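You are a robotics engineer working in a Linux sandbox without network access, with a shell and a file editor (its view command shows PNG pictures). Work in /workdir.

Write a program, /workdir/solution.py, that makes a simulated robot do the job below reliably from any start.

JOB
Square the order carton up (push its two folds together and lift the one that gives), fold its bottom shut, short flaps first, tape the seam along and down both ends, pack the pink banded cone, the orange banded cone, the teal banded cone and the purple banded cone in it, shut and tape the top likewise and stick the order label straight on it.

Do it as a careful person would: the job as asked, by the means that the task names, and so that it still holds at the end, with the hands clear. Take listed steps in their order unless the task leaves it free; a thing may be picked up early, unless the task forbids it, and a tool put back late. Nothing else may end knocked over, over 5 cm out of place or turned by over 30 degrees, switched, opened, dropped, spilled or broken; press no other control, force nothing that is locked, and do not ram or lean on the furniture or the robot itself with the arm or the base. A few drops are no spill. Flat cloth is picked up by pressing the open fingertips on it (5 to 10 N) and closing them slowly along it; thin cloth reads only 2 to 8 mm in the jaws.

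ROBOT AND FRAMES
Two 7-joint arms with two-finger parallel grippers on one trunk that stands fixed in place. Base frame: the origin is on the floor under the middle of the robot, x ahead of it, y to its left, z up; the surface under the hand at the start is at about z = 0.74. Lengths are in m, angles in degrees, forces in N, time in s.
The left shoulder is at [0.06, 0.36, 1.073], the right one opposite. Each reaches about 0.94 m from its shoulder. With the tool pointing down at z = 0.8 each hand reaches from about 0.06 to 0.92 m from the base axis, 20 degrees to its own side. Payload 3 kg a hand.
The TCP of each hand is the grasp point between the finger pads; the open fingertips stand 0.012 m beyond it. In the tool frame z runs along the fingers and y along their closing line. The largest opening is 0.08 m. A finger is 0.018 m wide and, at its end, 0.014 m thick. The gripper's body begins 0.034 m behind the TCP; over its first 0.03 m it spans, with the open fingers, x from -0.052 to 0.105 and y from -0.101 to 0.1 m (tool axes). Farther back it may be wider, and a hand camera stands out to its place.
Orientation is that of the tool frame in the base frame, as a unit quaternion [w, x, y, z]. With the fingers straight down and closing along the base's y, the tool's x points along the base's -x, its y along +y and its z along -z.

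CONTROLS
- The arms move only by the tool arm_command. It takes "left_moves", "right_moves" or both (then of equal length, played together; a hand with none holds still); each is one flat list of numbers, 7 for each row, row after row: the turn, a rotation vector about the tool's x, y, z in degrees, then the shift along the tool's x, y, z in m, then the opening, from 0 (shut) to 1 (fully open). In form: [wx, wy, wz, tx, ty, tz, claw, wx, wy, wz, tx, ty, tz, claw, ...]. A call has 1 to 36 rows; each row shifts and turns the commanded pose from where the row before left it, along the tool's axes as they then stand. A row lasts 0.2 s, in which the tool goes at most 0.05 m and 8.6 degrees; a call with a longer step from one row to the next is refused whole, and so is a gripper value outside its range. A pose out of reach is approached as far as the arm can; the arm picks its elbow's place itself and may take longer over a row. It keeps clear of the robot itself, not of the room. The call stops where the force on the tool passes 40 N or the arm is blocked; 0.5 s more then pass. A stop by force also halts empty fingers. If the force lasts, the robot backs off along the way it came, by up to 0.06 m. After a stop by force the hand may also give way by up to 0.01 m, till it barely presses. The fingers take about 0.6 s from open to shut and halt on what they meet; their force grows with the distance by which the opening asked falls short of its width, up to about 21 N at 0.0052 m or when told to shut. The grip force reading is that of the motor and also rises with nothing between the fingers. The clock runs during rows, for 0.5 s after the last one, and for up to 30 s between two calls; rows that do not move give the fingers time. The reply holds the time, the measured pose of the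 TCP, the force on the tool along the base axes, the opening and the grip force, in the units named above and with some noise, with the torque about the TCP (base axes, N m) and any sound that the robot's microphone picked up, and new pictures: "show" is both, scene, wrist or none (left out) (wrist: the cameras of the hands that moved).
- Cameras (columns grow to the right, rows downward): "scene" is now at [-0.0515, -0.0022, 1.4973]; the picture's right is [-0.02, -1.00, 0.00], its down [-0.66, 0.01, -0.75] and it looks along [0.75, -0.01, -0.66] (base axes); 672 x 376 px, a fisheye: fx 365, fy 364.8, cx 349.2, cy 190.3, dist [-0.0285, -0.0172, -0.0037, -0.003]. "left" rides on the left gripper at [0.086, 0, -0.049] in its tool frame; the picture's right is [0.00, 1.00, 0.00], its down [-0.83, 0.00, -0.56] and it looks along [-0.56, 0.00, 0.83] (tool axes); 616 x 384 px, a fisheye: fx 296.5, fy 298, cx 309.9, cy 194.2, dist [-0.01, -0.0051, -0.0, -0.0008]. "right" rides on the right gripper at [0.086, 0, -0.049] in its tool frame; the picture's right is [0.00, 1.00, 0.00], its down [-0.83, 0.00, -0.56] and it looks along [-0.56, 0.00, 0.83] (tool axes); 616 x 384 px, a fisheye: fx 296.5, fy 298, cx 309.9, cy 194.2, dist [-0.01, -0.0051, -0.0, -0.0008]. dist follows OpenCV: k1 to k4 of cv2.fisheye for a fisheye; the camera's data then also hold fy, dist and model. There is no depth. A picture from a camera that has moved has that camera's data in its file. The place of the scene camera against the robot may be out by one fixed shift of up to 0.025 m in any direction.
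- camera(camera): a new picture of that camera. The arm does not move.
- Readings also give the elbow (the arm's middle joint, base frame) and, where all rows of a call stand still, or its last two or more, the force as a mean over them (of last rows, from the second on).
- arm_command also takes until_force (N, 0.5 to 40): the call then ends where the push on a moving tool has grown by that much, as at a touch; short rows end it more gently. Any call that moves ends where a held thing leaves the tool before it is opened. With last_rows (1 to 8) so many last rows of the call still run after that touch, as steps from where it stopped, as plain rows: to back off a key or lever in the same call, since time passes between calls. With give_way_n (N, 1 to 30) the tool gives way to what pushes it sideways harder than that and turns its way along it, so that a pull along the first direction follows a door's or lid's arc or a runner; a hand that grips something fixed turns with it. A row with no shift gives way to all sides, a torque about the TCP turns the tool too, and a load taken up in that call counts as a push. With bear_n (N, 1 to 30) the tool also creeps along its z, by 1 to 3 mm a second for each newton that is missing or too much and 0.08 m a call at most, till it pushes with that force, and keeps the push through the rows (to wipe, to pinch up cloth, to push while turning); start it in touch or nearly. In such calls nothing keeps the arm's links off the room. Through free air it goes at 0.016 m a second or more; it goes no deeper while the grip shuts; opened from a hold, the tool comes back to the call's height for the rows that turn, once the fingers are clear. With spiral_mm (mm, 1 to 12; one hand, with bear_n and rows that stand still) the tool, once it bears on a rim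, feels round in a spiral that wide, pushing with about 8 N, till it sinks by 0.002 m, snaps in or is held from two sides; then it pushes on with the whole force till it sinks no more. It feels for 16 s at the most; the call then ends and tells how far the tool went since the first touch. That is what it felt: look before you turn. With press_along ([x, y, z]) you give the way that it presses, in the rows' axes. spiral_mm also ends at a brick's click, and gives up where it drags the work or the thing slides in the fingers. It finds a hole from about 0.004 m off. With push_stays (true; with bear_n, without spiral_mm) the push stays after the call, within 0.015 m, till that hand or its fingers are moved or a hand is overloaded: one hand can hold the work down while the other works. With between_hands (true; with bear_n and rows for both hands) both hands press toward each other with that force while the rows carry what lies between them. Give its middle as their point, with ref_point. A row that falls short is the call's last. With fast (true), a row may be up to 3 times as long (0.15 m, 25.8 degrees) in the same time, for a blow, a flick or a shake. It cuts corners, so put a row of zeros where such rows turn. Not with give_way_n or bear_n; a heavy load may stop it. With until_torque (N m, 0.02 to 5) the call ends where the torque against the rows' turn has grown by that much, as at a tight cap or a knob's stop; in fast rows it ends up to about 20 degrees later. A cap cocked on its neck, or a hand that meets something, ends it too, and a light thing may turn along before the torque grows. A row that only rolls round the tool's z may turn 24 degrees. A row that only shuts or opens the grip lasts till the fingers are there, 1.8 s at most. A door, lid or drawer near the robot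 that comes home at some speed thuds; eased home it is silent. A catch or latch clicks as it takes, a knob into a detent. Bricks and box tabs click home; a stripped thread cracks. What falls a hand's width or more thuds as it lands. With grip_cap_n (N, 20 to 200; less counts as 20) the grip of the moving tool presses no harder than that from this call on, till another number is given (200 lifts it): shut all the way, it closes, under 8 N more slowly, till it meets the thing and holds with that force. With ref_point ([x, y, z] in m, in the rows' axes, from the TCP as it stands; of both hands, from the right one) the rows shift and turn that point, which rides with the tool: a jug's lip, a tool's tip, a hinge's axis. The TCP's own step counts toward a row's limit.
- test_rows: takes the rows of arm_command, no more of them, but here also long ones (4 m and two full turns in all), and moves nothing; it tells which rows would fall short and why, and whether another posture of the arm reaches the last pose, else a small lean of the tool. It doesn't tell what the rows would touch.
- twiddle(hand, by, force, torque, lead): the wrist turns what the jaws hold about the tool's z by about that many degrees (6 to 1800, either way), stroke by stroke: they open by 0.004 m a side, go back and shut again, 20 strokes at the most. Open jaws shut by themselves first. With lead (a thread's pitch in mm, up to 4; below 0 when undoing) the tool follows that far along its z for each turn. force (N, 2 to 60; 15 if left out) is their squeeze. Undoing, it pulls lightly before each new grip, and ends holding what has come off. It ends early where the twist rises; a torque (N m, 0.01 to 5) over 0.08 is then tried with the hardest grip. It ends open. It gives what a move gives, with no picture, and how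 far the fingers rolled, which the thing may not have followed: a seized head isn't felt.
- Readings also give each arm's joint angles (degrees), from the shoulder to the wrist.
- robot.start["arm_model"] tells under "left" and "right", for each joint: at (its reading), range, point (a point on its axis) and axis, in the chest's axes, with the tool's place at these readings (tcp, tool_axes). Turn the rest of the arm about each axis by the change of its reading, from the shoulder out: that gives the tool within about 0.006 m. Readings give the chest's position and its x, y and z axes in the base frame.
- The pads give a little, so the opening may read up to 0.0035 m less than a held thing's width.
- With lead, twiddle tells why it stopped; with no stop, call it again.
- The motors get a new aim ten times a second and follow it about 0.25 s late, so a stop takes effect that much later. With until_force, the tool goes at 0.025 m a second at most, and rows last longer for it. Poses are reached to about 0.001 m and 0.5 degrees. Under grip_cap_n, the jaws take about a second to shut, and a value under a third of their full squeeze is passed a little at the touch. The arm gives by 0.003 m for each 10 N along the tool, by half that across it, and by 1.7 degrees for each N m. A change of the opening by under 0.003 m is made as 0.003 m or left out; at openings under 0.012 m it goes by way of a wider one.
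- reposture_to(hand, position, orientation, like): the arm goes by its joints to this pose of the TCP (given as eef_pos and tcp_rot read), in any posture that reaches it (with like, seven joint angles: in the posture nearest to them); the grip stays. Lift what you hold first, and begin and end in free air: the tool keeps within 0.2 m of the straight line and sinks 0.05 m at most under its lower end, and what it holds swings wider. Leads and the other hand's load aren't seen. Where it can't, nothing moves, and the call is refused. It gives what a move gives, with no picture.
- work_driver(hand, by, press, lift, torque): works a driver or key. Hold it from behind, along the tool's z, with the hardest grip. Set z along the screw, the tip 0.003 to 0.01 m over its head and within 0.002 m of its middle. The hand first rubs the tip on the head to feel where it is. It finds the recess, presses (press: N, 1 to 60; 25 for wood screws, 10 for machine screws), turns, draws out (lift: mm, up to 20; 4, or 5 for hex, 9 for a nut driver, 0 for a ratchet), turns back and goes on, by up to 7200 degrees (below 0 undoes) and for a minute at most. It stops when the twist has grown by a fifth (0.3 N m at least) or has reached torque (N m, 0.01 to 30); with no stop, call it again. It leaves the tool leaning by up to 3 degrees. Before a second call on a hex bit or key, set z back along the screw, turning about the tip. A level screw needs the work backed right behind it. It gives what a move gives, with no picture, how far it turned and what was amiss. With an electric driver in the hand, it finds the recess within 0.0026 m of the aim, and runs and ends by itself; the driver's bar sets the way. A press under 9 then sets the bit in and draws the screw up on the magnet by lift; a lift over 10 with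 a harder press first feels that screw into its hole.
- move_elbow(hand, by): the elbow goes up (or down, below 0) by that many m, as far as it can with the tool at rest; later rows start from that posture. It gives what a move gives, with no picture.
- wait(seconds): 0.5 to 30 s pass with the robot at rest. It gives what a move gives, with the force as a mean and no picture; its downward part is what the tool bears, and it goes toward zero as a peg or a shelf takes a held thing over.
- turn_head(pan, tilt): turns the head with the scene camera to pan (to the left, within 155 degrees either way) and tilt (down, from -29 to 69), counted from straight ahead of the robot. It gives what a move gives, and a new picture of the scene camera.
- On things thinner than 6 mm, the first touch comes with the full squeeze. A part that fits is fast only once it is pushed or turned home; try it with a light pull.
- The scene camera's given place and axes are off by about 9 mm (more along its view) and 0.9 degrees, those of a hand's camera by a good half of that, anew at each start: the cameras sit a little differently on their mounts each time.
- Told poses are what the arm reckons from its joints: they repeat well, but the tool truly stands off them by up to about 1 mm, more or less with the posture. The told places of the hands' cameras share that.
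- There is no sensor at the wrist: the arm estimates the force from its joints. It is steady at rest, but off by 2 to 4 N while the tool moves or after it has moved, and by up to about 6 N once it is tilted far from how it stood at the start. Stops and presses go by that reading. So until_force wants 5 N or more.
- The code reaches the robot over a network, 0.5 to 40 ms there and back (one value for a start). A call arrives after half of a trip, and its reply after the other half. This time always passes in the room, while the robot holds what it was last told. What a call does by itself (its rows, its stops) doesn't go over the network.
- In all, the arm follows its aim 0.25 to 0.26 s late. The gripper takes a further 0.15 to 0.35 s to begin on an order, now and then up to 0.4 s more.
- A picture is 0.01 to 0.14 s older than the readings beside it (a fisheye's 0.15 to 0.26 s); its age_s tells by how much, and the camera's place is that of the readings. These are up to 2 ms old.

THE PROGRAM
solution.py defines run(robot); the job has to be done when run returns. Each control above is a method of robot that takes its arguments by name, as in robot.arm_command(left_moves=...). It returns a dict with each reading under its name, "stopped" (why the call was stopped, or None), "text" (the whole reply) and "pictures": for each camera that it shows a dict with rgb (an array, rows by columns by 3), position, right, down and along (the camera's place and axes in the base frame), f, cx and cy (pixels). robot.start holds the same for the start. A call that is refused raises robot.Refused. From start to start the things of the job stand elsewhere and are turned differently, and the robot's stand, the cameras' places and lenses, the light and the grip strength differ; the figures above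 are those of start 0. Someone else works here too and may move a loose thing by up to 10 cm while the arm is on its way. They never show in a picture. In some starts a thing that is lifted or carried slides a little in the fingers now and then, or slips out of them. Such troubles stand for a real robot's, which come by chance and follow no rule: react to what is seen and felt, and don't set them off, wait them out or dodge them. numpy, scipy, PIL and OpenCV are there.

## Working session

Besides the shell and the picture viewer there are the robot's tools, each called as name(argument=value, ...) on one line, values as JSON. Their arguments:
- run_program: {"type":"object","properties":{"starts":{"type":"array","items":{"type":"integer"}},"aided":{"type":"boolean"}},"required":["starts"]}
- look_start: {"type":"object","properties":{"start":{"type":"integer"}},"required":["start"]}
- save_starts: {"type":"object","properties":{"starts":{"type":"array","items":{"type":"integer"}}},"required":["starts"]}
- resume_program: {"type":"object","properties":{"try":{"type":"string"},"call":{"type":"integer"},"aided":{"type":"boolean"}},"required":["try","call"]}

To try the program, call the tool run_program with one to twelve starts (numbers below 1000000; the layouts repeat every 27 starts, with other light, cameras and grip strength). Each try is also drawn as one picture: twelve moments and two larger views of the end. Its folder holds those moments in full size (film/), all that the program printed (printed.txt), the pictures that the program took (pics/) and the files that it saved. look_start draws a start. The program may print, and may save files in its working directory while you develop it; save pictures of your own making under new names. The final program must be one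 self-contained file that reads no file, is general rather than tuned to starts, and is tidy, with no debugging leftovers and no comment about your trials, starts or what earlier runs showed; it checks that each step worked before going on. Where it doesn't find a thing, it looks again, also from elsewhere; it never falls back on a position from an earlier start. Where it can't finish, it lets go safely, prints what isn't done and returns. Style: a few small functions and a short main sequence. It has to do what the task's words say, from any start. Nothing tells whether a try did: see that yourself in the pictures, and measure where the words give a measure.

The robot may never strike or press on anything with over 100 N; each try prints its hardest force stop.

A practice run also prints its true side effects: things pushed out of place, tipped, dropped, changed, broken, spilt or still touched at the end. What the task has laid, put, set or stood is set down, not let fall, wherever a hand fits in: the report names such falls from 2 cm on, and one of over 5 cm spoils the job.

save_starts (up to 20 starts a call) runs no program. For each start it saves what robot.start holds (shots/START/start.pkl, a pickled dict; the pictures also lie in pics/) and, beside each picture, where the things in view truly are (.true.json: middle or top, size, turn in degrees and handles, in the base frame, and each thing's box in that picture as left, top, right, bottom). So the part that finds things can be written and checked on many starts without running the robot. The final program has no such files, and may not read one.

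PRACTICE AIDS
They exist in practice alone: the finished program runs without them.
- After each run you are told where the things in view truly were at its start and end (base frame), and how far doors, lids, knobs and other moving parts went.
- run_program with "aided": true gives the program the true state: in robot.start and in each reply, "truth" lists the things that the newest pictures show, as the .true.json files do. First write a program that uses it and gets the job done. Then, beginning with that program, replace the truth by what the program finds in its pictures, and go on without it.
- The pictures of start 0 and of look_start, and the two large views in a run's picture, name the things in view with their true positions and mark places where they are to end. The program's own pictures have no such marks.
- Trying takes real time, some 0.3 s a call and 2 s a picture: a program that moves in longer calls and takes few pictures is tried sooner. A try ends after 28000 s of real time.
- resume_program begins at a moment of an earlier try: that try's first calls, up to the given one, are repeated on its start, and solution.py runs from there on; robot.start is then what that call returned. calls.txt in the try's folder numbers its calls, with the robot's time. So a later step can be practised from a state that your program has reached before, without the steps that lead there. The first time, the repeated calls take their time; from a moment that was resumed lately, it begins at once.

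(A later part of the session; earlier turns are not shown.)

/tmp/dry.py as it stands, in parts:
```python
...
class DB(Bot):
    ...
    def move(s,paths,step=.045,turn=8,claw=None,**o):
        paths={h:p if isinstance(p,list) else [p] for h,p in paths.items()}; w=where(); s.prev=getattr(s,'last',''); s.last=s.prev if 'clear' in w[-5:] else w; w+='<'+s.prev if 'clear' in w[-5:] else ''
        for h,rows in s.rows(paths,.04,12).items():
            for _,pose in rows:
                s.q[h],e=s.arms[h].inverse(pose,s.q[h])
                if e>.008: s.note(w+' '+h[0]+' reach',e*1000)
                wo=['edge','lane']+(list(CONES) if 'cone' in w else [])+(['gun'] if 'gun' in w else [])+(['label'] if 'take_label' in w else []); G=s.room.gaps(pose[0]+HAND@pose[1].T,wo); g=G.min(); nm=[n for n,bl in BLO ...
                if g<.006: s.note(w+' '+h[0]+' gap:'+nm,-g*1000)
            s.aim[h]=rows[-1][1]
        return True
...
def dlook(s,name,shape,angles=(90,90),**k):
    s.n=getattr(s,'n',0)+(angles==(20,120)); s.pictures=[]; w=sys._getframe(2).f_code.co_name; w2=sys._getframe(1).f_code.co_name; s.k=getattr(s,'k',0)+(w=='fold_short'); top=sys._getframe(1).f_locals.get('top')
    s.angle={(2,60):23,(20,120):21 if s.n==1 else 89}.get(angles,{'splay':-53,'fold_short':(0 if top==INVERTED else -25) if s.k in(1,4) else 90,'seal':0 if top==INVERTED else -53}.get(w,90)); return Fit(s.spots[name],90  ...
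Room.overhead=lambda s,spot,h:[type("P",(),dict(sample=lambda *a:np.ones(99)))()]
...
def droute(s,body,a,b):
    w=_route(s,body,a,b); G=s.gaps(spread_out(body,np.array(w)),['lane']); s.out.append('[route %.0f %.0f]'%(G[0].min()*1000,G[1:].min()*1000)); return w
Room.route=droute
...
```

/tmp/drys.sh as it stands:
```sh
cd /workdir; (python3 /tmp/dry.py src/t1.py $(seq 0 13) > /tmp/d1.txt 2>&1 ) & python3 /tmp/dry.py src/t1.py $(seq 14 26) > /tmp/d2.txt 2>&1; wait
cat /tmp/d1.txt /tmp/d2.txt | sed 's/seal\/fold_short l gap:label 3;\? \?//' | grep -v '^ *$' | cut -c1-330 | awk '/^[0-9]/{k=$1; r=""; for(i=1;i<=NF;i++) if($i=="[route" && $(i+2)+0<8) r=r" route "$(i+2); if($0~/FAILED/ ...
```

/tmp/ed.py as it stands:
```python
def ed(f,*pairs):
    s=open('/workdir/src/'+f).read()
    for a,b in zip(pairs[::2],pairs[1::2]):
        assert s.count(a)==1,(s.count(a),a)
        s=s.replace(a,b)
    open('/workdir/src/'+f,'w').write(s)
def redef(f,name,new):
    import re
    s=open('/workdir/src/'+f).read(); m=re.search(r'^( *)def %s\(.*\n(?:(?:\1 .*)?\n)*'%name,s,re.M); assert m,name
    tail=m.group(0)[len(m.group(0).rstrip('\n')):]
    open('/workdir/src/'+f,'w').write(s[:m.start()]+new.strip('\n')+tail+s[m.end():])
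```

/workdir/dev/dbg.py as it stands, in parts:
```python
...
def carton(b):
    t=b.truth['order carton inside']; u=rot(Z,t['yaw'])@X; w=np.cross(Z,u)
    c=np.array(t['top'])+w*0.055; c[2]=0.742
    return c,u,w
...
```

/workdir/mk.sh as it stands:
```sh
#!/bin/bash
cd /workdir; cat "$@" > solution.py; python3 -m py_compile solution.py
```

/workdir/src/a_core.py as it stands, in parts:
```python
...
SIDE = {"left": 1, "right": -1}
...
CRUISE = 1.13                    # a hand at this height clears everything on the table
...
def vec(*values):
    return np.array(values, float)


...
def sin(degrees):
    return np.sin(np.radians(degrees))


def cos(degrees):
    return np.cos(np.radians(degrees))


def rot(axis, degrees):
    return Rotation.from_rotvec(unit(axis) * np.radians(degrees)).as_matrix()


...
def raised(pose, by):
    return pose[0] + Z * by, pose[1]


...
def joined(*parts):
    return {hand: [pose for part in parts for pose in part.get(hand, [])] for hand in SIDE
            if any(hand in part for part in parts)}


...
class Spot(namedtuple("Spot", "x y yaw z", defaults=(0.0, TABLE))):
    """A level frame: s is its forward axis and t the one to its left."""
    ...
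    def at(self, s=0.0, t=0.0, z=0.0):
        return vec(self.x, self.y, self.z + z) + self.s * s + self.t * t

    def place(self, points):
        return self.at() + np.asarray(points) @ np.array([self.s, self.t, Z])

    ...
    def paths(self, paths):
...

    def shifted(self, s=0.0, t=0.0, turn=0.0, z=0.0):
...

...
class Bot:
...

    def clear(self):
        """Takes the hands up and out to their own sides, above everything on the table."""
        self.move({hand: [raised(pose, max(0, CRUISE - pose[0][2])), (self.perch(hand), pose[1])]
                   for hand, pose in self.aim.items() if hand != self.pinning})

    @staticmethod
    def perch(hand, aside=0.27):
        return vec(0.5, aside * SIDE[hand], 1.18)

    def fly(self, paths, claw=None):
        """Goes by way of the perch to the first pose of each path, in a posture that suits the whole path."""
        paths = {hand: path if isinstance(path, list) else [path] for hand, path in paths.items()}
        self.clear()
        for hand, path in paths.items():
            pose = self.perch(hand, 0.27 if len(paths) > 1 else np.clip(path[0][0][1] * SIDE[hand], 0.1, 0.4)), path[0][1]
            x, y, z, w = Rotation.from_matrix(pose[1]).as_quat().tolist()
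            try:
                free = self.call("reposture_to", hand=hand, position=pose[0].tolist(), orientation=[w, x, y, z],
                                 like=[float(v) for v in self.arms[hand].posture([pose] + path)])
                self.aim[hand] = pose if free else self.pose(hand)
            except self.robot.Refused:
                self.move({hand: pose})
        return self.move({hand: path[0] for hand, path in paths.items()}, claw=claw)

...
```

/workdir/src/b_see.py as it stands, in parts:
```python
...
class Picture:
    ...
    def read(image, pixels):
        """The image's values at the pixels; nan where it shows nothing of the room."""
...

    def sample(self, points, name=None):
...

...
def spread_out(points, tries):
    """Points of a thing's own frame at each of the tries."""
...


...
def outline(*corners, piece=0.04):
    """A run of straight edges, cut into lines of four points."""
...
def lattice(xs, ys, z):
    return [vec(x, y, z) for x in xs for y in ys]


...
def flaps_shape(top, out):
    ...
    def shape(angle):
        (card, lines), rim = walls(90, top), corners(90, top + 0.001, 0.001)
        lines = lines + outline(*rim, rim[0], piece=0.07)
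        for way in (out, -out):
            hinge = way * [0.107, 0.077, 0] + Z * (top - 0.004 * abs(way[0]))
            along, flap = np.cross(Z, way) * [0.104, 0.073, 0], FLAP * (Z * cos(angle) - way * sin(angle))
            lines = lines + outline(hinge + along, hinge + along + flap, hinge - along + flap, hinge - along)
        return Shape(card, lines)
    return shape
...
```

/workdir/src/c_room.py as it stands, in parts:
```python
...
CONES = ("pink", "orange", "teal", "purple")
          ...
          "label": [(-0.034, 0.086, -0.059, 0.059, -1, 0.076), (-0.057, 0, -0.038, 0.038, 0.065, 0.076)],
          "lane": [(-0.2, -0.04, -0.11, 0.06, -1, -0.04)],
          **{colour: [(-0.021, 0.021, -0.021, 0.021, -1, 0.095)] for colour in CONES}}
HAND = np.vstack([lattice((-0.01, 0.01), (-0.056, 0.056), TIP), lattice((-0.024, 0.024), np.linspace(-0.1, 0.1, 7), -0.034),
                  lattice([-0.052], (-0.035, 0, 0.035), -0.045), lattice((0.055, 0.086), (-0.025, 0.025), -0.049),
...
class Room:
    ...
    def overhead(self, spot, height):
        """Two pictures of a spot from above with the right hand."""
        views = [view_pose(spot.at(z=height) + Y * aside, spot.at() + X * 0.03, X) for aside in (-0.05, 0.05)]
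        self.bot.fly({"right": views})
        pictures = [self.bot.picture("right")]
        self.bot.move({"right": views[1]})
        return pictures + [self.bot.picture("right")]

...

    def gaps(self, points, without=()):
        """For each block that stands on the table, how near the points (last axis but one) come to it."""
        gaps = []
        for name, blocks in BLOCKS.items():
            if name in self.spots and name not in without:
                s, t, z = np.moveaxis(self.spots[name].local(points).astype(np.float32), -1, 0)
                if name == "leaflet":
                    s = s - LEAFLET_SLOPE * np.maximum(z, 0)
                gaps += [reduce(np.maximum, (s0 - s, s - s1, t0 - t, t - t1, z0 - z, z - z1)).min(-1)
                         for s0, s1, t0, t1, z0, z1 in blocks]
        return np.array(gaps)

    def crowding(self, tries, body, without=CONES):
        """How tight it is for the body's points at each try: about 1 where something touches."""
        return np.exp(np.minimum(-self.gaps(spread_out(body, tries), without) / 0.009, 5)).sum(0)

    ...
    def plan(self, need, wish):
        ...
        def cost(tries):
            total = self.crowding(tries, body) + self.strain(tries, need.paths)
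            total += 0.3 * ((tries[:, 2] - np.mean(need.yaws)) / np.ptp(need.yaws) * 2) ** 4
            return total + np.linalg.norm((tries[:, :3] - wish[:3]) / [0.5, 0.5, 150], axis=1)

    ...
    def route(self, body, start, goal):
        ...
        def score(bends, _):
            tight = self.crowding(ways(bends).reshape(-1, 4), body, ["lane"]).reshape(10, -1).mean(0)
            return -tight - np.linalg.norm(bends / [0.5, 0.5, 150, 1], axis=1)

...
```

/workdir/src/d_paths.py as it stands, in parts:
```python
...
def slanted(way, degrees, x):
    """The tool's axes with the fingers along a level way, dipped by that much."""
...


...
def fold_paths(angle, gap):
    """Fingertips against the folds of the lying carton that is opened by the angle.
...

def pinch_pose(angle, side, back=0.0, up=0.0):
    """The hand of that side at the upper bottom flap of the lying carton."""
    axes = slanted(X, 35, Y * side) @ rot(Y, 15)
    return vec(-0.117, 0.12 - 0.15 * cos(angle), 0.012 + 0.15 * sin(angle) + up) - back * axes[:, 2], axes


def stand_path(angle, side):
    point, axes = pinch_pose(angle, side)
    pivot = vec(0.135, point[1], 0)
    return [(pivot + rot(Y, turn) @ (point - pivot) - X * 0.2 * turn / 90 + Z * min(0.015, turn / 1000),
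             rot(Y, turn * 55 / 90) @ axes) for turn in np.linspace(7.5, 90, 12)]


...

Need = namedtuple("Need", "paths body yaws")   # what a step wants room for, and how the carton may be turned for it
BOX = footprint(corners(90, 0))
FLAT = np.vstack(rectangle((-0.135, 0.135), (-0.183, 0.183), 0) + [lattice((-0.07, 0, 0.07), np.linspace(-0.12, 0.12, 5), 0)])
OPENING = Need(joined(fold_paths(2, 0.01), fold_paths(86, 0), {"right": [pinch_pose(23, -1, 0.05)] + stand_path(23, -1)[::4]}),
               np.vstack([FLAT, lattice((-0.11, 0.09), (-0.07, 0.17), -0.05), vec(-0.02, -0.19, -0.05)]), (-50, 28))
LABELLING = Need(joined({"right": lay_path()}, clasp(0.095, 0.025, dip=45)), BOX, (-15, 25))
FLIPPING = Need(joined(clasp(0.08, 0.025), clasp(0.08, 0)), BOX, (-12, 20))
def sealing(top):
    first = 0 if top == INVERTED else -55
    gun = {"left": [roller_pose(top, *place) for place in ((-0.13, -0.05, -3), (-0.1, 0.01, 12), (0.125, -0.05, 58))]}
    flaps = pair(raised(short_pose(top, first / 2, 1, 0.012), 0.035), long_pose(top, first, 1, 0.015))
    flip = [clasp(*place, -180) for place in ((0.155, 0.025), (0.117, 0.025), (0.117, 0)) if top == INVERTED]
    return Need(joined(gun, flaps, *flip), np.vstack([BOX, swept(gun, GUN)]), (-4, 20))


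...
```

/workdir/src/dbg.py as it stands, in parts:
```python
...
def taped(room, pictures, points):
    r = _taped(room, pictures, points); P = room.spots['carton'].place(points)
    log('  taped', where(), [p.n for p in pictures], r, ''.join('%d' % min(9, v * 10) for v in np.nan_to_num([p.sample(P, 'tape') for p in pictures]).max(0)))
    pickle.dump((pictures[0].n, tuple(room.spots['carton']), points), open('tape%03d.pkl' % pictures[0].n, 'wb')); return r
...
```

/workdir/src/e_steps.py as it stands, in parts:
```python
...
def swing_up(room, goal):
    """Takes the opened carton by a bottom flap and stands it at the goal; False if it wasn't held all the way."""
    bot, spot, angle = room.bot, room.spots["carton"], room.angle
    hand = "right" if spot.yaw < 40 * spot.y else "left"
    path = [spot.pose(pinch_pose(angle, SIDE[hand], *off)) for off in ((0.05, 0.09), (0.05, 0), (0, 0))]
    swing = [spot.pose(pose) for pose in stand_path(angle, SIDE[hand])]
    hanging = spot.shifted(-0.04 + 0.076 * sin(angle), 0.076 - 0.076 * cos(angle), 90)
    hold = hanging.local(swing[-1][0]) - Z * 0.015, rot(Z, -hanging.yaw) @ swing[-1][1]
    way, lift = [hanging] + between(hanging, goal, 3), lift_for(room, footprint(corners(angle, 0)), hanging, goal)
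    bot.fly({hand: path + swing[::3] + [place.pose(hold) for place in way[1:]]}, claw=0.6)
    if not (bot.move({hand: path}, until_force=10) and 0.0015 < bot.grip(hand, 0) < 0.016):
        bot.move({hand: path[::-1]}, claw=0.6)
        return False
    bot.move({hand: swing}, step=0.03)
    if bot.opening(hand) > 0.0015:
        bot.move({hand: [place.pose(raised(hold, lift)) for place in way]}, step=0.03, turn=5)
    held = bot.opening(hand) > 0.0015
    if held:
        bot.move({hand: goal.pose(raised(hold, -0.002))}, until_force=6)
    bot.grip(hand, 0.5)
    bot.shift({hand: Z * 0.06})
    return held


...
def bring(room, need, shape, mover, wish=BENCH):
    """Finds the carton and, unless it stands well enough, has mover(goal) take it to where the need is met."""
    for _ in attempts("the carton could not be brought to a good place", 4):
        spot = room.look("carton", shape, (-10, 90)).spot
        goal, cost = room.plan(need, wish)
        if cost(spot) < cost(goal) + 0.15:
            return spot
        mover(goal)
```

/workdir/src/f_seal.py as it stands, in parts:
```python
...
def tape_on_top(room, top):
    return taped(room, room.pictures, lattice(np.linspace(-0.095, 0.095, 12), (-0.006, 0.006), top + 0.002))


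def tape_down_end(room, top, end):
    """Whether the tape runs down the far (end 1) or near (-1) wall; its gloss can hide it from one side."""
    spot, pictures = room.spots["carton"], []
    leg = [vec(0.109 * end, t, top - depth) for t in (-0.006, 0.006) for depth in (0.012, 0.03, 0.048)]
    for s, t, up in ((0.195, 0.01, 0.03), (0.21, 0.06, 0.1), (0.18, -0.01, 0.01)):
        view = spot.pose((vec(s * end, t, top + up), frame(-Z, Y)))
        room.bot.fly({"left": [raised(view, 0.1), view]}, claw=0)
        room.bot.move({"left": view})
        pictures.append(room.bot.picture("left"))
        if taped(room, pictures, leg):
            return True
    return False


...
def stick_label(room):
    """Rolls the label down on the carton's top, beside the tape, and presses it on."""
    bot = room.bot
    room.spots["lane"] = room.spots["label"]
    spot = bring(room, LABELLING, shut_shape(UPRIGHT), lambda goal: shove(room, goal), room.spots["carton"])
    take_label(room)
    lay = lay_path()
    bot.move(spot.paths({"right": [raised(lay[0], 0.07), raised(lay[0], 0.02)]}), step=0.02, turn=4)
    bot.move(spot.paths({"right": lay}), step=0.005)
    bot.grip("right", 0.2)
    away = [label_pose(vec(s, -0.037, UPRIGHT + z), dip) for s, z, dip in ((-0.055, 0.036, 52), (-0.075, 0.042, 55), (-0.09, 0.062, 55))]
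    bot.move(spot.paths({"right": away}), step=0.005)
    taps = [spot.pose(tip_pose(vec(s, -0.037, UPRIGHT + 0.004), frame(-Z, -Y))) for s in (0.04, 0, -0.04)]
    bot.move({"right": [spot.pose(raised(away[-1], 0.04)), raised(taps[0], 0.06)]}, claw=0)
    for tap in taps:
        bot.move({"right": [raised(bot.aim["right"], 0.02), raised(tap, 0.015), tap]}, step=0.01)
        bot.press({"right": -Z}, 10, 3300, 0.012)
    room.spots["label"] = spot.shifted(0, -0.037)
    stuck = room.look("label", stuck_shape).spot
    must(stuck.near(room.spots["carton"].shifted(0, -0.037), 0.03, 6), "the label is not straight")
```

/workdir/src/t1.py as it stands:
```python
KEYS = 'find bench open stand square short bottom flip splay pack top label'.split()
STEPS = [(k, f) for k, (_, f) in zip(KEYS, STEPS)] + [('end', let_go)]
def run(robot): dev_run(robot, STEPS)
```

```bash
cd /workdir; cat > /tmp/e1.py <<'E'
exec(open('/tmp/ed.py').read())
ed('b_see.py','''            lines = lines + outline(hinge + along, hinge + along + flap, hinge - along + flap, hinge - along)
''','''            lines = lines + outline(hinge + along + flap, hinge - along + flap, piece=0.025)
''')
ed('a_core.py','''    def clear(self):
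        """Takes the hands up and out to their own sides, above everything on the table."""
        self.move({hand: [raised(pose, max(0, CRUISE - pose[0][2])), (self.perch(hand), pose[1])]
                   for hand, pose in self.aim.items() if hand != self.pinning})

    @staticmethod
    def perch(hand, aside=0.27):
''','''    def clear(self, busy=SIDE):
        """Takes the hands up and out to their own sides, above everything on the table; an idle one goes farther out."""
        self.move({hand: [raised(pose, max(0, CRUISE - pose[0][2])), (self.perch(hand, 0.27 if hand in busy else 0.45), pose[1])]
                   for hand, pose in self.aim.items() if hand != self.pinning})

    @staticmethod
    def perch(hand, aside):
''','''        self.clear()
        for hand, path in paths.items():''','''        self.clear(paths)
        for hand, path in paths.items():''')
ed('c_room.py','''          "lane": [(-0.2, -0.04, -0.11, 0.06, -1, -0.04)],
''','','''HAND = np.vstack(''','''LANES = {"gun": (-0.215, -0.15, -0.075, 0.14, -1, -0.04), "label": (-0.2, -0.04, -0.11, 0.06, -1, -0.04)}    # to take them by
HAND = np.vstack(''','''spot.at() + X * 0.03, X) for aside''','''spot.at() - Y * 0.03, -Y) for aside''',
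'''    def gaps(self, points, without=()):
        """For each block that stands on the table, how near the points (last axis but one) come to it."""
''','''    def gaps(self, points, without=(), lane=None):
        """For each block that stands on the table, how near the points (last axis but one) come to it."""
''','''                         for s0, s1, t0, t1, z0, z1 in blocks]''','''                         for s0, s1, t0, t1, z0, z1 in (blocks + [LANES[name]] if name == lane else blocks)]''',
'''    def crowding(self, tries, body, without=CONES):''','''    def crowding(self, tries, body, without=(), lane=None):''',
'''self.gaps(spread_out(body, tries), without) / 0.009''','''self.gaps(spread_out(body, tries), without, lane) / 0.009''',
'''self.crowding(tries, body) + self''','''self.crowding(tries, body, CONES, need.takes) + self''',
'''body, ["lane"]).reshape''','''body).reshape''')
ed('d_paths.py','''Need = namedtuple("Need", "paths body yaws")   # what a step wants room for, and how the carton may be turned for it''',
'''# What a step wants room for, how the carton may be turned for it, and what is to be taken from beside the carton.
Need = namedtuple("Need", "paths body yaws takes", defaults=(None,))''',
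'''OPENING = Need(joined(fold_paths(2, 0.01), fold_paths(86, 0), {"right": [pinch_pose(23, -1, 0.05)] + stand_path(23, -1)[::4]}),
               np.vstack([FLAT, lattice((-0.11, 0.09), (-0.07, 0.17), -0.05), vec(-0.02, -0.19, -0.05)]), (-50, 28))''',
'''STANDING = Spot(0, 0.03, 0, 0).paths({"right": pinch_path(29, -1) + stand_path(29, -1)[::4]})    # opening moves it to the left
OPENING = Need(joined(fold_paths(2, 0.01), fold_paths(86, 0), STANDING),
               np.vstack([FLAT, lattice((-0.11, 0.09), (-0.07, 0.17), -0.05), vec(-0.02, -0.19, -0.05)]), (-50, 28))''',
'''BOX, (-15, 25))''','''BOX, (-15, 25), "label")''','''(-4, 20))''','''(-4, 20), "gun")''')
redef('d_paths.py','pinch_pose','''
def pinch_path(angle, side):
    """The hand of that side on its way to the upper bottom flap of the lying carton."""
    point, axes = vec(-0.117, 0.12 - 0.15 * cos(angle), 0.012 + 0.15 * sin(angle)), slanted(X, 35, Y * side) @ rot(Y, 15)
    ready = point - 0.05 * axes[:, 2], axes
    return [raised(ready, 0.06), ready, (point, axes)]
''')
ed('d_paths.py','point, axes = pinch_pose(angle, side)','point, axes = pinch_path(angle, side)[-1]')
ed('e_steps.py','''[spot.pose(pinch_pose(angle, SIDE[hand], *off)) for off in ((0.05, 0.09), (0.05, 0), (0, 0))]''','''[spot.pose(pose) for pose in pinch_path(angle, SIDE[hand])]''',
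'''shape, (-10, 90)).spot''','''shape, (-15, 25)).spot''')
ed('f_seal.py','''    room.spots["lane"] = room.spots["label"]
''','')
redef('f_seal.py','taped','''
def taped(room, pictures, line):
    """Whether there is tape along a line on the carton: its colour or, where it gleams, a change from the card beside it."""
    tape, *bare = (room.spots["carton"].place(np.vstack([line + Y * t for t in ts]))
                   for ts in ((-0.006, 0.006), (-0.045, -0.045), (0.045, 0.045)))
    seen = []
    for picture in pictures:
        change = np.fmin(*(np.linalg.norm(picture.sample(tape) - picture.sample(beside), axis=-1) for beside in bare))
        seen.append((picture.sample(tape, "tape") > 0.5) | (change > 0.2))
    return np.any(seen, 0).mean() > 0.85
''')
ed('f_seal.py','''lattice(np.linspace(-0.095, 0.095, 12), (-0.006, 0.006), top + 0.002))''','''np.linspace(vec(-0.095, 0, top + 0.002), vec(0.095, 0, top + 0.002), 12))''',
'''[vec(0.109 * end, t, top - depth) for t in (-0.006, 0.006) for depth in (0.012, 0.03, 0.048)]''','''np.linspace(vec(0.109 * end, 0, top - 0.012), vec(0.109 * end, 0, top - 0.048), 3)''')
E
python3 /tmp/e1.py
sed -i "s/wo=\['edge','lane'\]/wo=['edge']/; s/np.array(w)),\['lane'\])/np.array(w)))/; s/(2,60):23/(2,60):29/" /tmp/dry.py
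python3 - <<'E'
s=open('/tmp/dry.py').read()
s=s.replace("    s.angle={(2,60)","    if angles==(2,60): s.spots[name]=s.spots[name].shifted(0,.03)\n    s.angle={(2,60)")
open('/tmp/dry.py','w').write(s)
s=open('/workdir/src/dbg.py').read()
s=s.replace("P = room.spots['carton'].place(points)\n","P = room.spots['carton'].place(points + Y * .006)\n")
open('/workdir/src/dbg.py','w').write(s)
E
time bash /tmp/drys.sh
```

```text
3  route 5]
7       fly/clear<<genexpr>/tape_down_end l reach 8; fly/clear<splay l reach 8
10       seal/fold_long r gap:label -5
11       take_label/fly r reach 105; take_label/dappr r reach 100; stick_label/take_label r reach 101; stick_label r reach 13
14       fly/clear<stand_up/swing_up r reach 12
15       turn_over/flip l gap:gun -0
18       run_tape/fly l reach 54; run_tape/roll l reach 54
19       fly/clear<stand_up/swing_up r reach 535
23       run_tape/fly l reach 12; run_tape/roll l reach 12
real	3m2.449s
user	5m29.108s
sys	0m17.836s
```

```bash
cd /workdir; cat /tmp/d1.txt /tmp/d2.txt | grep -E "^[0-9]" | sed -E 's/\[route [^]]*\]//g' | cut -c1-200
```

```text
0 552,67,-36(0.4)  552,67,-36(0.1) 542,19,11(0.3) 546,20,-22(0.0) 548,21,-23(0.0) 530,12,10(0.1) 494,-9,-0(0.2) 500,-26,5(0.2) 505,23,1(0.1)  
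1 521,73,-39(0.7)  520,73,-39(0.2) 529,26,14(0.4) 535,33,-21(0.1) 540,38,-22(0.1) 528,27,14(0.2) 486,-24,-0(0.3) 516,21,15(0.3) 505,38,10(0.1) 
2 507,53,-41(0.6)  507,53,-41(0.2) 462,-72,4(0.4) 497,-31,-16(0.2) 520,-4,-18(0.1) 476,-29,12(0.2) 455,-25,2(0.1) 474,-25,12(0.2) 461,69,1(0.2)  
3 567,21,-8(0.4)  567,21,-8(0.0) 557,45,9(0.2) 563,46,-24(0.0) 563,46,-25(0.0) 554,47,11(0.1) 552,49,8(0.1) 554,48,11(0.1) 551,111,3(0.2)  
4 523,-135,-13(0.5)  523,-135,-13(0.1) 521,-8,10(0.2) 532,-10,-19(0.1) 538,-11,-20(0.1) 516,-6,11(0.1) 502,-24,11(0.2) 503,-23,11(0.1) 507,-24,10(0.0) 
5 584,16,-30(0.2)  584,16,-30(0.1) 563,55,9(0.2) 563,55,-25(0.0) 548,38,12(0.1) 518,-40,1(0.2) 511,-13,8(0.1) 534,90,10(0.2)  
6 534,-33,-9(0.4)  534,-33,-9(0.1) 569,63,13(0.2) 569,63,-25(0.0) 556,50,13(0.1) 522,-26,8(0.2) 511,-15,11(0.1) 518,2,6(0.1)  
7 603,-82,-3(0.3)  603,-82,-3(0.1) 587,15,16(1.1) 607,13,-17(0.2) 608,13,-17(0.2) 586,25,16(1.0) 596,39,14(0.4) 586,28,16(1.0) 609,28,11(0.1)  
8 627,-16,-28(0.4)  627,-16,-28(0.1) 565,56,11(0.1) 565,56,-25(0.0) 558,53,12(0.1) 555,53,13(0.1) 557,51,13(0.1) 559,53,12(0.0) 
9 565,-59,-31(0.3)  565,-59,-31(0.1) 552,35,9(0.2) 566,36,-23(0.1) 567,36,-25(0.0) 550,41,11(0.2) 548,13,12(0.3) 549,32,12(0.2) 557,34,10(0.1) 
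10 469,98,-43(1.3)  468,98,-43(0.9) 415,-98,0(1.6) 487,60,-16(0.5) 498,93,-19(0.2) 485,30,18(0.8) 427,125,4(0.8) 485,30,18(0.7) 489,77,10(0.3)  
11 526,-125,-22(0.5)  526,-125,-22(0.1) 536,11,12(0.2) 542,7,-21(0.1) 546,5,-22(0.1) 530,12,12(0.1) 501,-24,12(0.3) 509,-17,11(0.1) 513,-24,11(0.0) 
12 433,6,-49(1.3)  433,6,-49(0.9) 417,-97,4(0.5) 476,-28,-14(0.4) 484,-5,-15(0.2) 422,-60,5(0.5) 410,-64,2(0.1) 422,-60,5(0.4) 436,-4,8(0.2)  
13 481,105,-41(0.9)  481,105,-41(0.5) 429,-79,8(0.5) 488,53,-16(0.4) 512,88,-19(0.1) 412,-80,1(0.7) 412,-80,1(0.0) 412,-80,1(0.6) 440,139,1(0.5)  
14 605,4,-9(0.4)  605,4,-9(0.1) 594,102,14(0.4) 611,107,-21(0.1) 611,108,-24(0.1) 593,104,14(0.4) 592,0,-0(0.3) 592,104,14(0.6) 606,121,10(0.1) 
15 518,13,-42(0.7)  518,13,-42(0.4) 495,-29,1(0.6) 524,-25,-18(0.1) 529,-21,-19(0.1) 496,-29,4(0.2) 480,35,-1(0.9) 496,-30,4(0.3) 500,45,-0(0.2)  
16 557,-4,-2(0.3)  557,-4,-2(0.1) 566,58,12(0.1) 566,58,-25(0.0) 560,56,13(0.1) 549,56,13(0.2) 556,50,13(0.1) 556,56,11(0.0) 
17 561,40,-31(0.4)  561,40,-31(0.1) 560,60,10(0.2) 560,60,-25(0.0) 528,9,12(0.2) 507,8,7(0.1) 515,-7,11(0.1) 519,84,8(0.2)  
18 455,102,-44(1.2)  454,102,-44(0.9) 425,-83,7(0.5) 498,97,-18(0.4) 504,106,-22(0.1) 432,4,14(1.2) 414,-28,5(0.1) 432,4,14(1.1) 454,117,5(0.3)  
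19 623,26,-32(0.5)  623,26,-32(0.2) 594,87,13(0.5) 614,91,-20(0.1) 616,94,-21(0.1) 593,100,13(0.5) 598,48,11(0.3) 593,100,13(0.6) 611,101,10(0.1) 
20 523,83,-37(0.7)  522,84,-37(0.3) 519,14,13(0.4) 528,30,-19(0.1) 535,38,-21(0.1) 523,16,14(0.2) 480,-24,-0(0.4) 528,17,14(0.3) 506,45,7(0.2)  
21 525,68,-38(0.6)  525,69,-38(0.2) 560,49,10(0.3) 560,49,-25(0.0) 550,40,13(0.2) 499,9,1(0.2) 505,-11,10(0.2) 515,46,10(0.2)  
22 521,-25,-34(0.5)  521,-25,-34(0.2) 537,27,2(0.4) 541,27,-23(0.1) 543,28,-24(0.1) 500,-26,4(0.3) 485,15,4(0.3) 499,-27,5(0.2) 516,42,5(0.2)  
23 485,75,-43(0.7)  485,75,-43(0.3) 427,-61,10(0.5) 502,22,-16(0.3) 527,52,-19(0.1) 440,-19,12(0.4) 414,-32,3(0.1) 439,-17,12(0.4) 459,135,4(0.4)  
24 568,8,-27(0.4)  568,8,-27(0.1) 561,50,10(0.2) 561,50,-25(0.0) 545,34,13(0.1) 530,40,9(0.1) 536,20,12(0.1) 522,112,10(0.2)  
25 530,-18,-13(0.6)  530,-17,-13(0.1) 565,57,11(0.2) 566,57,-25(0.0) 556,50,12(0.1) 513,-13,6(0.2) 511,-12,7(0.1) 513,-13,6(0.0) 
26 493,108,-39(0.5)  493,108,-39(0.4) 451,-54,12(0.4) 503,63,-17(0.3) 504,71,-19(0.1) 424,-39,10(0.4) 424,-39,10(0.0) 424,-39,10(0.3) 440,129,1(0.4)  
```

```bash
cd /workdir; ./mk.sh src/[a-z]_*.py src/dbg.py src/t1.py
```

```text
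(no output)
```

run_program(starts=[145,153,158,142,147,150], aided=true)

```text
start 145: the program ran to its end; ended at 399 s after 245 calls; force stops 0; side effects: none; picture: runs/083_start145/film.png
truly, at the start (base frame, m): pink banded cone middle [0.542, -0.283, 0.787], turned 2.0 degrees; order carton inside top [0.455, 0.2, 0.818], turned -79.0 degrees; orange banded cone middle [0.469, -0.262, 0.787], turned 142.0 degrees; teal banded cone middle [0.419, -0.171, 0.787], turned 25.0 degrees; purple banded cone middle [0.653, -0.239, 0.787], turned 153.0 degrees; order label middle [0.564, -0.107, 0.815], turned -87.0 degrees; order carton back wall middle [0.537, 0.063, 0.751], turned to 178.0 degrees (shut 90.0, open 0.0); order carton back top flap middle [0.634, 0.081, 0.751], turned to 0.0 degrees (shut 90.0, open 0.0); order carton left wall middle [0.503, 0.24, 0.748], turned to 2.0 degrees (shut 90.0, open 0.0); order carton back bottom flap middle [0.439, 0.045, 0.751], turned to 0.0 degrees (shut 90.0, open 0.0); label feeder middle [0.59, -0.106, 0.777], turned -87.0 degrees; order carton front top flap middle [0.606, 0.229, 0.742], turned to 0.0 degrees (shut 90.0, open 0.0); order carton left top flap middle [0.597, 0.258, 0.748], turned to 0.0 degrees (shut 90.0, open 0.0); order carton right bottom flap middle [0.449, 0.016, 0.744], turned to -0.0 degrees (shut 90.0, open 0.0); order carton front bottom flap middle [0.412, 0.192, 0.742], turned to 0.0 degrees (shut 90.0, open 0.0); order carton left bottom flap middle [0.41, 0.222, 0.748], turned to 0.0 degrees (shut 90.0, open 0.0)
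truly, at the end (base frame, m): order carton middle [0.412, -0.019, 0.904], turned -178.0 degrees; pink banded cone middle [0.405, -0.47, 0.787], turned 2.0 degrees; order carton inside top [0.395, -0.095, 0.956], turned -178.0 degrees; orange banded cone middle [0.516, -0.47, 0.787], turned 142.0 degrees; teal banded cone middle [0.625, -0.469, 0.787], turned 25.0 degrees; purple banded cone middle [0.555, -0.57, 0.787], turned 153.0 degrees; order label middle [0.564, -0.107, 0.815], turned -87.0 degrees; order carton back bottom flap middle [0.376, -0.176, 0.996], turned to -6.1 degrees (shut 90.0, open 0.0); order carton front bottom flap middle [0.378, -0.019, 0.996], turned to 0.2 degrees (shut 90.0, open 0.0); order carton left bottom flap middle [0.455, -0.092, 0.982], turned to 87.8 degrees (shut 90.0, open 0.0); order carton right bottom flap middle [0.327, -0.099, 0.934], turned to 88.2 degrees (shut 90.0, open 0.0); order carton back wall middle [0.41, -0.173, 0.904], turned to 92.6 degrees (shut 90.0, open 0.0); order carton right wall middle [0.311, -0.099, 0.866], turned to 87.4 degrees (shut 90.0, open 0.0); order carton back top flap middle [0.445, -0.173, 0.811], turned to -0.0 degrees (shut 90.0, open 0.0); order carton front top flap middle [0.447, -0.02, 0.811], turned to 0.3 degrees (shut 90.0, open 0.0); order carton left top flap middle [0.544, -0.093, 0.852], turned to 1.4 degrees (shut 90.0, open 0.0)
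truly, parts that move: order carton back wall turns from 90 (shut) to 0 (open) degrees: 178 at the start, 45 to 178 on the way, 92.6 at the end; order carton back top flap turns from 90 (shut) to 0 (open) degrees: 0 at the start, -1 to 0 on the way, -0 at the end; order carton left wall turns from 90 (shut) to 0 (open) degrees: 2 at the start, 2 to 135 on the way, 87.4 at the end; order carton back bottom flap turns from 90 (shut) to 0 (open) degrees: 0 at the start, -24.1 to 0 on the way, -6.1 at the end; order carton front top flap turns from 90 (shut) to 0 (open) degrees: 0 at the start, 0 to 0.6 on the way, 0.3 at the end; order carton left top flap turns from 90 (shut) to 0 (open) degrees: 0 at the start, -1.4 to 1.8 on the way, 1.4 at the end; order carton right bottom flap turns from 90 (shut) to 0 (open) degrees: -0 at the start, -0 to 101.2 on the way, 88.2 at the end; order carton front bottom flap turns from 90 (shut) to 0 (open) degrees: 0 at the start, 0 to 0.2 on the way, 0.2 at the end
FAILED short Failed('the carton is not to be seen as it should be')

start 153: the program ran to its end; ended at 735 s after 437 calls; force stops 0; side effects: none; picture: runs/083_start153/film.png
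truly, at the start (base frame, m): pink banded cone middle [0.455, -0.083, 0.787], turned 139.0 degrees; order carton inside top [0.402, 0.271, 0.818], turned -93.0 degrees; orange banded cone middle [0.583, -0.242, 0.787], turned -137.0 degrees; teal banded cone middle [0.364, -0.031, 0.787], turned -119.0 degrees; purple banded cone middle [0.369, -0.171, 0.787], turned 125.0 degrees; order label middle [0.599, -0.057, 0.815], turned -85.0 degrees; label feeder middle [0.625, -0.055, 0.777], turned -85.0 degrees; leaflet middle [0.84, 0.234, 0.873], turned -93.0 degrees; order carton left top flap middle [0.554, 0.293, 0.748], turned to 0.0 degrees (shut 90.0, open 0.0); order carton front top flap middle [0.556, 0.262, 0.742], turned to 0.0 degrees (shut 90.0, open 0.0); order carton left wall middle [0.459, 0.298, 0.748], turned to 2.0 degrees (shut 90.0, open 0.0); order carton back top flap middle [0.547, 0.113, 0.751], turned to 0.0 degrees (shut 90.0, open 0.0); red tape gun middle [0.479, 0.473, 0.769], turned 3.0 degrees; order carton right top flap middle [0.541, 0.083, 0.744], turned to -0.0 degrees (shut 90.0, open 0.0); order carton back wall middle [0.448, 0.119, 0.751], turned to 178.0 degrees (shut 90.0, open 0.0); order carton right wall middle [0.446, 0.088, 0.744], turned to 2.0 degrees (shut 90.0, open 0.0)
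truly, at the end (base frame, m): order carton middle [0.381, 0.025, 0.84], turned 33.0 degrees; pink banded cone middle [0.483, -0.57, 0.787], turned 140.0 degrees; order carton inside top [0.442, -0.027, 0.791], turned 33.0 degrees; orange banded cone middle [0.634, -0.47, 0.787], turned -142.0 degrees; teal banded cone middle [0.413, -0.47, 0.787], turned -112.0 degrees; purple banded cone middle [0.522, -0.47, 0.787], turned 125.0 degrees; order label middle [0.599, -0.057, 0.815], turned -85.0 degrees; order carton back top flap middle [0.427, -0.127, 0.929], turned to -0.4 degrees (shut 90.0, open 0.0); order carton right top flap middle [0.469, -0.009, 0.971], turned to 1.0 degrees (shut 90.0, open 0.0); order carton front top flap middle [0.346, 0.003, 0.929], turned to 0.9 degrees (shut 90.0, open 0.0); order carton left top flap middle [0.306, -0.114, 0.88], turned to -1.2 degrees (shut 90.0, open 0.0); order carton right wall middle [0.503, 0.013, 0.885], turned to 90.7 degrees (shut 90.0, open 0.0); order carton back wall middle [0.463, -0.105, 0.84], turned to 89.3 degrees (shut 90.0, open 0.0); order carton left wall middle [0.341, -0.092, 0.794], turned to 90.7 degrees (shut 90.0, open 0.0); order carton right bottom flap middle [0.494, 0.007, 0.818], turned to 90.8 degrees (shut 90.0, open 0.0); order carton back bottom flap middle [0.464, -0.059, 0.785], turned to 90.3 degrees (shut 90.0, open 0.0)
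truly, parts that move: order carton left top flap turns from 90 (shut) to 0 (open) degrees: 0 at the start, -1.4 to 0 on the way, -1.2 at the end; order carton front top flap turns from 90 (shut) to 0 (open) degrees: 0 at the start, 0 to 2.7 on the way, 0.9 at the end; order carton left wall turns from 90 (shut) to 0 (open) degrees: 2 at the start, 2 to 135 on the way, 90.7 at the end; order carton back top flap turns from 90 (shut) to 0 (open) degrees: 0 at the start, -2.9 to 0.7 on the way, -0.4 at the end; order carton right top flap turns from 90 (shut) to 0 (open) degrees: -0 at the start, -0 to 1.2 on the way, 1 at the end; order carton back wall turns from 90 (shut) to 0 (open) degrees: 178 at the start, 45 to 178 on the way, 89.3 at the end; order carton right wall turns from 90 (shut) to 0 (open) degrees: 2 at the start, 2 to 135 on the way, 90.7 at the end; order carton left bottom flap turns from 90 (shut) to 0 (open) degrees: 0 at the start, 0 to 100.8 on the way, 90.8 at the end
FAILED flip Failed('the carton is not to be seen as it should be')

start 158: the program ran to its end; ended at 741 s after 421 calls; force stops 0; side effects: none; picture: runs/083_start158/film.png
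truly, at the start (base frame, m): pink banded cone middle [0.34, -0.103, 0.787], turned -3.0 degrees; order carton inside top [0.404, 0.194, 0.818], turned -84.0 degrees; orange banded cone middle [0.503, -0.168, 0.787], turned 64.0 degrees; teal banded cone middle [0.644, 0.068, 0.787], turned 112.0 degrees; purple banded cone middle [0.49, -0.287, 0.787], turned -40.0 degrees; order label middle [0.618, -0.103, 0.815], turned -112.0 degrees; order carton left top flap middle [0.549, 0.24, 0.748], turned to 0.0 degrees (shut 90.0, open 0.0); order carton front top flap middle [0.556, 0.211, 0.742], turned to 0.0 degrees (shut 90.0, open 0.0); order carton left wall middle [0.455, 0.23, 0.748], turned to 2.0 degrees (shut 90.0, open 0.0); order carton back top flap middle [0.573, 0.062, 0.751], turned to 0.0 degrees (shut 90.0, open 0.0); order carton back wall middle [0.474, 0.051, 0.751], turned to 178.0 degrees (shut 90.0, open 0.0); order carton left bottom flap middle [0.361, 0.22, 0.748], turned to 0.0 degrees (shut 90.0, open 0.0); order carton right wall middle [0.478, 0.021, 0.744], turned to 2.0 degrees (shut 90.0, open 0.0); order carton front bottom flap middle [0.36, 0.19, 0.742], turned to 0.0 degrees (shut 90.0, open 0.0); label feeder middle [0.642, -0.113, 0.777], turned -112.0 degrees; order carton back bottom flap middle [0.376, 0.041, 0.751], turned to 0.0 degrees (shut 90.0, open 0.0)
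truly, at the end (base frame, m): order carton middle [0.424, 0.01, 0.876], turned -174.0 degrees; pink banded cone middle [0.624, -0.469, 0.787], turned -3.0 degrees; order carton inside top [0.433, -0.066, 0.931], turned -174.0 degrees; orange banded cone middle [0.404, -0.469, 0.787], turned 64.0 degrees; teal banded cone middle [0.554, -0.57, 0.787], turned 111.0 degrees; purple banded cone middle [0.515, -0.469, 0.787], turned -41.0 degrees; order label middle [0.619, -0.103, 0.815], turned -112.0 degrees; order carton front bottom flap middle [0.428, -0.02, 0.96], turned to 53.4 degrees (shut 90.0, open 0.0); order carton back bottom flap middle [0.439, -0.112, 0.96], turned to 53.4 degrees (shut 90.0, open 0.0); order carton right bottom flap middle [0.365, -0.074, 0.935], turned to 87.5 degrees (shut 90.0, open 0.0); order carton left bottom flap middle [0.502, -0.059, 0.935], turned to 87.5 degrees (shut 90.0, open 0.0); order carton back wall middle [0.443, -0.142, 0.876], turned to 89.6 degrees (shut 90.0, open 0.0); order carton right wall middle [0.327, -0.078, 0.876], turned to 90.4 degrees (shut 90.0, open 0.0); order carton left wall middle [0.54, -0.054, 0.876], turned to 90.4 degrees (shut 90.0, open 0.0); order carton front top flap middle [0.424, 0.009, 0.778], turned to 1.6 degrees (shut 90.0, open 0.0); order carton back top flap middle [0.443, -0.143, 0.778], turned to -0.8 degrees (shut 90.0, open 0.0)
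truly, parts that move: order carton left top flap turns from 90 (shut) to 0 (open) degrees: 0 at the start, -1.4 to 0.3 on the way, 0.3 at the end; order carton front top flap turns from 90 (shut) to 0 (open) degrees: 0 at the start, -0.5 to 3.2 on the way, 1.6 at the end; order carton left wall turns from 90 (shut) to 0 (open) degrees: 2 at the start, 2 to 135 on the way, 90.4 at the end; order carton back top flap turns from 90 (shut) to 0 (open) degrees: 0 at the start, -1.6 to 2.5 on the way, -0.8 at the end; order carton back wall turns from 90 (shut) to 0 (open) degrees: 178 at the start, 45 to 178 on the way, 89.6 at the end; order carton left bottom flap turns from 90 (shut) to 0 (open) degrees: 0 at the start, 0 to 101.8 on the way, 87.5 at the end; order carton right wall turns from 90 (shut) to 0 (open) degrees: 2 at the start, 2 to 135 on the way, 90.4 at the end; order carton front bottom flap turns from 90 (shut) to 0 (open) degrees: 0 at the start, 0 to 90.5 on the way, 53.4 at the end
FAILED bottom Failed('the seam could not be taped')

start 142: the program ran to its end; ended at 1242 s after 708 calls; force stops 0; side effects: none; picture: runs/083_start142/film.png
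truly, at the start (base frame, m): pink banded cone middle [0.88, -0.23, 0.787], turned 104.0 degrees; order carton inside top [0.584, 0.044, 0.818], turned -77.0 degrees; orange banded cone middle [0.635, -0.274, 0.787], turned -136.0 degrees; teal banded cone middle [0.554, -0.25, 0.787], turned -117.0 degrees; purple banded cone middle [0.653, -0.453, 0.787], turned -73.0 degrees; order label middle [0.783, -0.354, 0.815], turned -102.0 degrees; order carton left bottom flap middle [0.538, 0.065, 0.748], turned to 0.0 degrees (shut 90.0, open 0.0); order carton front bottom flap middle [0.541, 0.034, 0.742], turned to 0.0 degrees (shut 90.0, open 0.0); order carton back bottom flap middle [0.574, -0.112, 0.751], turned to 0.0 degrees (shut 90.0, open 0.0); order carton left wall middle [0.631, 0.085, 0.748], turned to 2.0 degrees (shut 90.0, open 0.0); label feeder middle [0.808, -0.359, 0.777], turned -102.0 degrees; order carton back wall middle [0.67, -0.09, 0.751], turned to 178.0 degrees (shut 90.0, open 0.0); order carton left top flap middle [0.723, 0.106, 0.748], turned to 0.0 degrees (shut 90.0, open 0.0)
truly, at the end (base frame, m): order carton middle [0.57, 0.105, 0.802], turned 7.0 degrees; order label middle [0.589, -0.008, 0.865], turned -84.0 degrees; order carton front top flap middle [0.575, 0.067, 0.863], turned to 90.2 degrees (shut 90.0, open 0.0); order carton left top flap middle [0.509, 0.019, 0.859], turned to 89.9 degrees (shut 90.0, open 0.0); order carton back top flap middle [0.58, -0.01, 0.863], turned to 90.2 degrees (shut 90.0, open 0.0); order carton right top flap middle [0.645, 0.037, 0.859], turned to 89.9 degrees (shut 90.0, open 0.0); order carton back wall middle [0.585, -0.048, 0.802], turned to 88.6 degrees (shut 90.0,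 open 0.0)
truly, parts that move: order carton left bottom flap turns from 90 (shut) to 0 (open) degrees: 0 at the start, 0 to 101.1 on the way, 89.7 at the end; order carton front bottom flap turns from 90 (shut) to 0 (open) degrees: 0 at the start, -1.4 to 90.3 on the way, 90 at the end; order carton back bottom flap turns from 90 (shut) to 0 (open) degrees: 0 at the start, -19.1 to 90.3 on the way, 90 at the end; order carton left wall turns from 90 (shut) to 0 (open) degrees: 2 at the start, 2 to 135 on the way, 91.4 at the end; order carton back wall turns from 90 (shut) to 0 (open) degrees: 178 at the start, 45 to 178 on the way, 88.6 at the end; order carton left top flap turns from 90 (shut) to 0 (open) degrees: 0 at the start, -23.9 to 90.3 on the way, 89.9 at the end; order carton back top flap turns from 90 (shut) to 0 (open) degrees: 0 at the start, -48.5 to 90.3 on the way, 90.2 at the end; order carton front top flap turns from 90 (shut) to 0 (open) degrees: 0 at the start, -48.8 to 90.3 on the way, 90.2 at the end

start 147: the program ran to its end; ended at 1106 s after 625 calls; force stops 0; side effects: none; picture: runs/083_start147/film.png
truly, at the start (base frame, m): pink banded cone middle [0.499, -0.146, 0.787], turned 137.0 degrees; order carton inside top [0.473, 0.18, 0.818], turned -94.0 degrees; orange banded cone middle [0.355, -0.334, 0.787], turned -144.0 degrees; teal banded cone middle [0.395, -0.179, 0.787], turned -158.0 degrees; purple banded cone middle [0.484, -0.325, 0.787], turned -40.0 degrees; order label middle [0.609, -0.153, 0.815], turned -82.0 degrees; order carton back wall middle [0.517, 0.027, 0.751], turned to 178.0 degrees (shut 90.0, open 0.0); order carton left wall middle [0.529, 0.206, 0.748], turned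 to 2.0 degrees (shut 90.0, open 0.0); label feeder middle [0.635, -0.149, 0.777], turned -82.0 degrees; order carton back top flap middle [0.616, 0.02, 0.751], turned to 0.0 degrees (shut 90.0, open 0.0); order carton left top flap middle [0.624, 0.2, 0.748], turned to 0.0 degrees (shut 90.0, open 0.0); order carton front top flap middle [0.626, 0.17, 0.742], turned to 0.0 degrees (shut 90.0, open 0.0); order carton right wall middle [0.515, -0.003, 0.744], turned to 2.0 degrees (shut 90.0, open 0.0); order carton left bottom flap middle [0.435, 0.213, 0.748], turned to 0.0 degrees (shut 90.0, open 0.0); order carton back bottom flap middle [0.419, 0.033, 0.751], turned to 0.0 degrees (shut 90.0, open 0.0); order carton front bottom flap middle [0.429, 0.183, 0.742], turned to 0.0 degrees (shut 90.0, open 0.0)
truly, at the end (base frame, m): order carton middle [0.406, 0.069, 0.802], turned 7.0 degrees; order label middle [0.421, -0.044, 0.865], turned -84.0 degrees; order carton back top flap middle [0.415, -0.047, 0.863], turned to 90.2 degrees (shut 90.0, open 0.0); order carton front top flap middle [0.411, 0.031, 0.863], turned to 90.2 degrees (shut 90.0, open 0.0); order carton right top flap middle [0.481, 0.001, 0.859], turned to 89.9 degrees (shut 90.0, open 0.0); red tape gun middle [0.484, 0.38, 0.769], turned 4.0 degrees; order carton back wall middle [0.419, -0.085, 0.802], turned to 88.3 degrees (shut 90.0, open 0.0); order carton left top flap middle [0.345, -0.017, 0.859], turned to 89.9 degrees (shut 90.0, open 0.0); label feeder middle [0.635, -0.149, 0.777], turned -82.0 degrees
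truly, parts that move: order carton back wall turns from 90 (shut) to 0 (open) degrees: 178 at the start, 45 to 178 on the way, 88.3 at the end; order carton left wall turns from 90 (shut) to 0 (open) degrees: 2 at the start, 2 to 135 on the way, 91.7 at the end; order carton back top flap turns from 90 (shut) to 0 (open) degrees: 0 at the start, -48.7 to 90.4 on the way, 90.2 at the end; order carton left top flap turns from 90 (shut) to 0 (open) degrees: 0 at the start, -23.3 to 90.7 on the way, 89.9 at the end; order carton front top flap turns from 90 (shut) to 0 (open) degrees: 0 at the start, -48.5 to 90.4 on the way, 90.2 at the end; order carton right wall turns from 90 (shut) to 0 (open) degrees: 2 at the start, 2 to 135 on the way, 91.7 at the end; order carton left bottom flap turns from 90 (shut) to 0 (open) degrees: 0 at the start, 0 to 100.6 on the way, 89.7 at the end; order carton back bottom flap turns from 90 (shut) to 0 (open) degrees: 0 at the start, -22.2 to 90.4 on the way, 90 at the end

start 150: the program ran to its end; ended at 68 s after 57 calls; force stops 0; side effects: none; picture: runs/083_start150/film.png
truly, at the start (base frame, m): pink banded cone middle [0.478, -0.234, 0.787], turned -130.0 degrees; order carton inside top [0.516, 0.137, 0.818], turned -88.0 degrees; orange banded cone middle [0.562, -0.394, 0.787], turned -152.0 degrees; teal banded cone middle [0.733, -0.346, 0.787], turned 143.0 degrees; purple banded cone middle [0.771, -0.168, 0.787], turned 122.0 degrees; order label middle [0.612, -0.196, 0.815], turned -113.0 degrees; order carton left wall middle [0.569, 0.169, 0.748], turned to 2.0 degrees (shut 90.0, open 0.0); order carton left bottom flap middle [0.474, 0.166, 0.748], turned to 0.0 degrees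 (shut 90.0, open 0.0); order carton front bottom flap middle [0.472, 0.135, 0.742], turned to 0.0 degrees (shut 90.0, open 0.0); order carton back wall middle [0.576, -0.011, 0.751], turned to 178.0 degrees (shut 90.0, open 0.0); order carton back bottom flap middle [0.477, -0.014, 0.751], turned to 0.0 degrees (shut 90.0, open 0.0); order carton left top flap middle [0.664, 0.173, 0.748], turned to 0.0 degrees (shut 90.0, open 0.0); order carton front top flap middle [0.669, 0.143, 0.742], turned to 0.0 degrees (shut 90.0, open 0.0); order carton right wall middle [0.577, -0.041, 0.744], turned to 2.0 degrees (shut 90.0, open 0.0); order carton right bottom flap middle [0.482, -0.044, 0.744], turned to -0.0 degrees (shut 90.0, open 0.0); order carton back top flap middle [0.675, -0.007, 0.751], turned to 0.0 degrees (shut 90.0, open 0.0)
truly, at the end (base frame, m): pink banded cone middle [0.478, -0.234, 0.787], turned -130.0 degrees; order carton inside top [0.516, 0.137, 0.818], turned -88.0 degrees; orange banded cone middle [0.562, -0.394, 0.787], turned -152.0 degrees; teal banded cone middle [0.733, -0.346, 0.787], turned 143.0 degrees; purple banded cone middle [0.771, -0.168, 0.787], turned 122.0 degrees; order label middle [0.612, -0.196, 0.815], turned -113.0 degrees; order carton left bottom flap middle [0.474, 0.166, 0.748], turned to 0.0 degrees (shut 90.0, open 0.0); red tape gun middle [0.588, 0.338, 0.769], turned 5.0 degrees; order carton left wall middle [0.569, 0.169, 0.748], turned to 2.0 degrees (shut 90.0, open 0.0); order carton front bottom flap middle [0.472, 0.135, 0.742], turned to 0.0 degrees (shut 90.0, open 0.0); order carton left top flap middle [0.664, 0.173, 0.748], turned to 0.0 degrees (shut 90.0, open 0.0); order carton front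 top flap middle [0.669, 0.143, 0.742], turned to 0.0 degrees (shut 90.0, open 0.0)
truly, parts that move: order carton left wall turns from 90 (shut) to 0 (open) degrees: 2 at the start, 2 to 2 on the way, 2 at the end; order carton left bottom flap turns from 90 (shut) to 0 (open) degrees: 0 at the start, 0 to 0 on the way, 0 at the end; order carton front bottom flap turns from 90 (shut) to 0 (open) degrees: 0 at the start, 0 to 0 on the way, 0 at the end; order carton back wall turns from 90 (shut) to 0 (open) degrees: 178 at the start, 178 to 178 on the way, 178 at the end; order carton back bottom flap turns from 90 (shut) to 0 (open) degrees: 0 at the start, 0 to 0 on the way, 0 at the end; order carton left top flap turns from 90 (shut) to 0 (open) degrees: 0 at the start, 0 to 0 on the way, 0 at the end; order carton front top flap turns from 90 (shut) to 0 (open) degrees: 0 at the start, 0 to 0 on the way, 0 at the end; order carton right wall turns from 90 (shut) to 0 (open) degrees: 2 at the start, 2 to 2 on the way, 2 at the end
FAILED find Failed('not found: purple')
```

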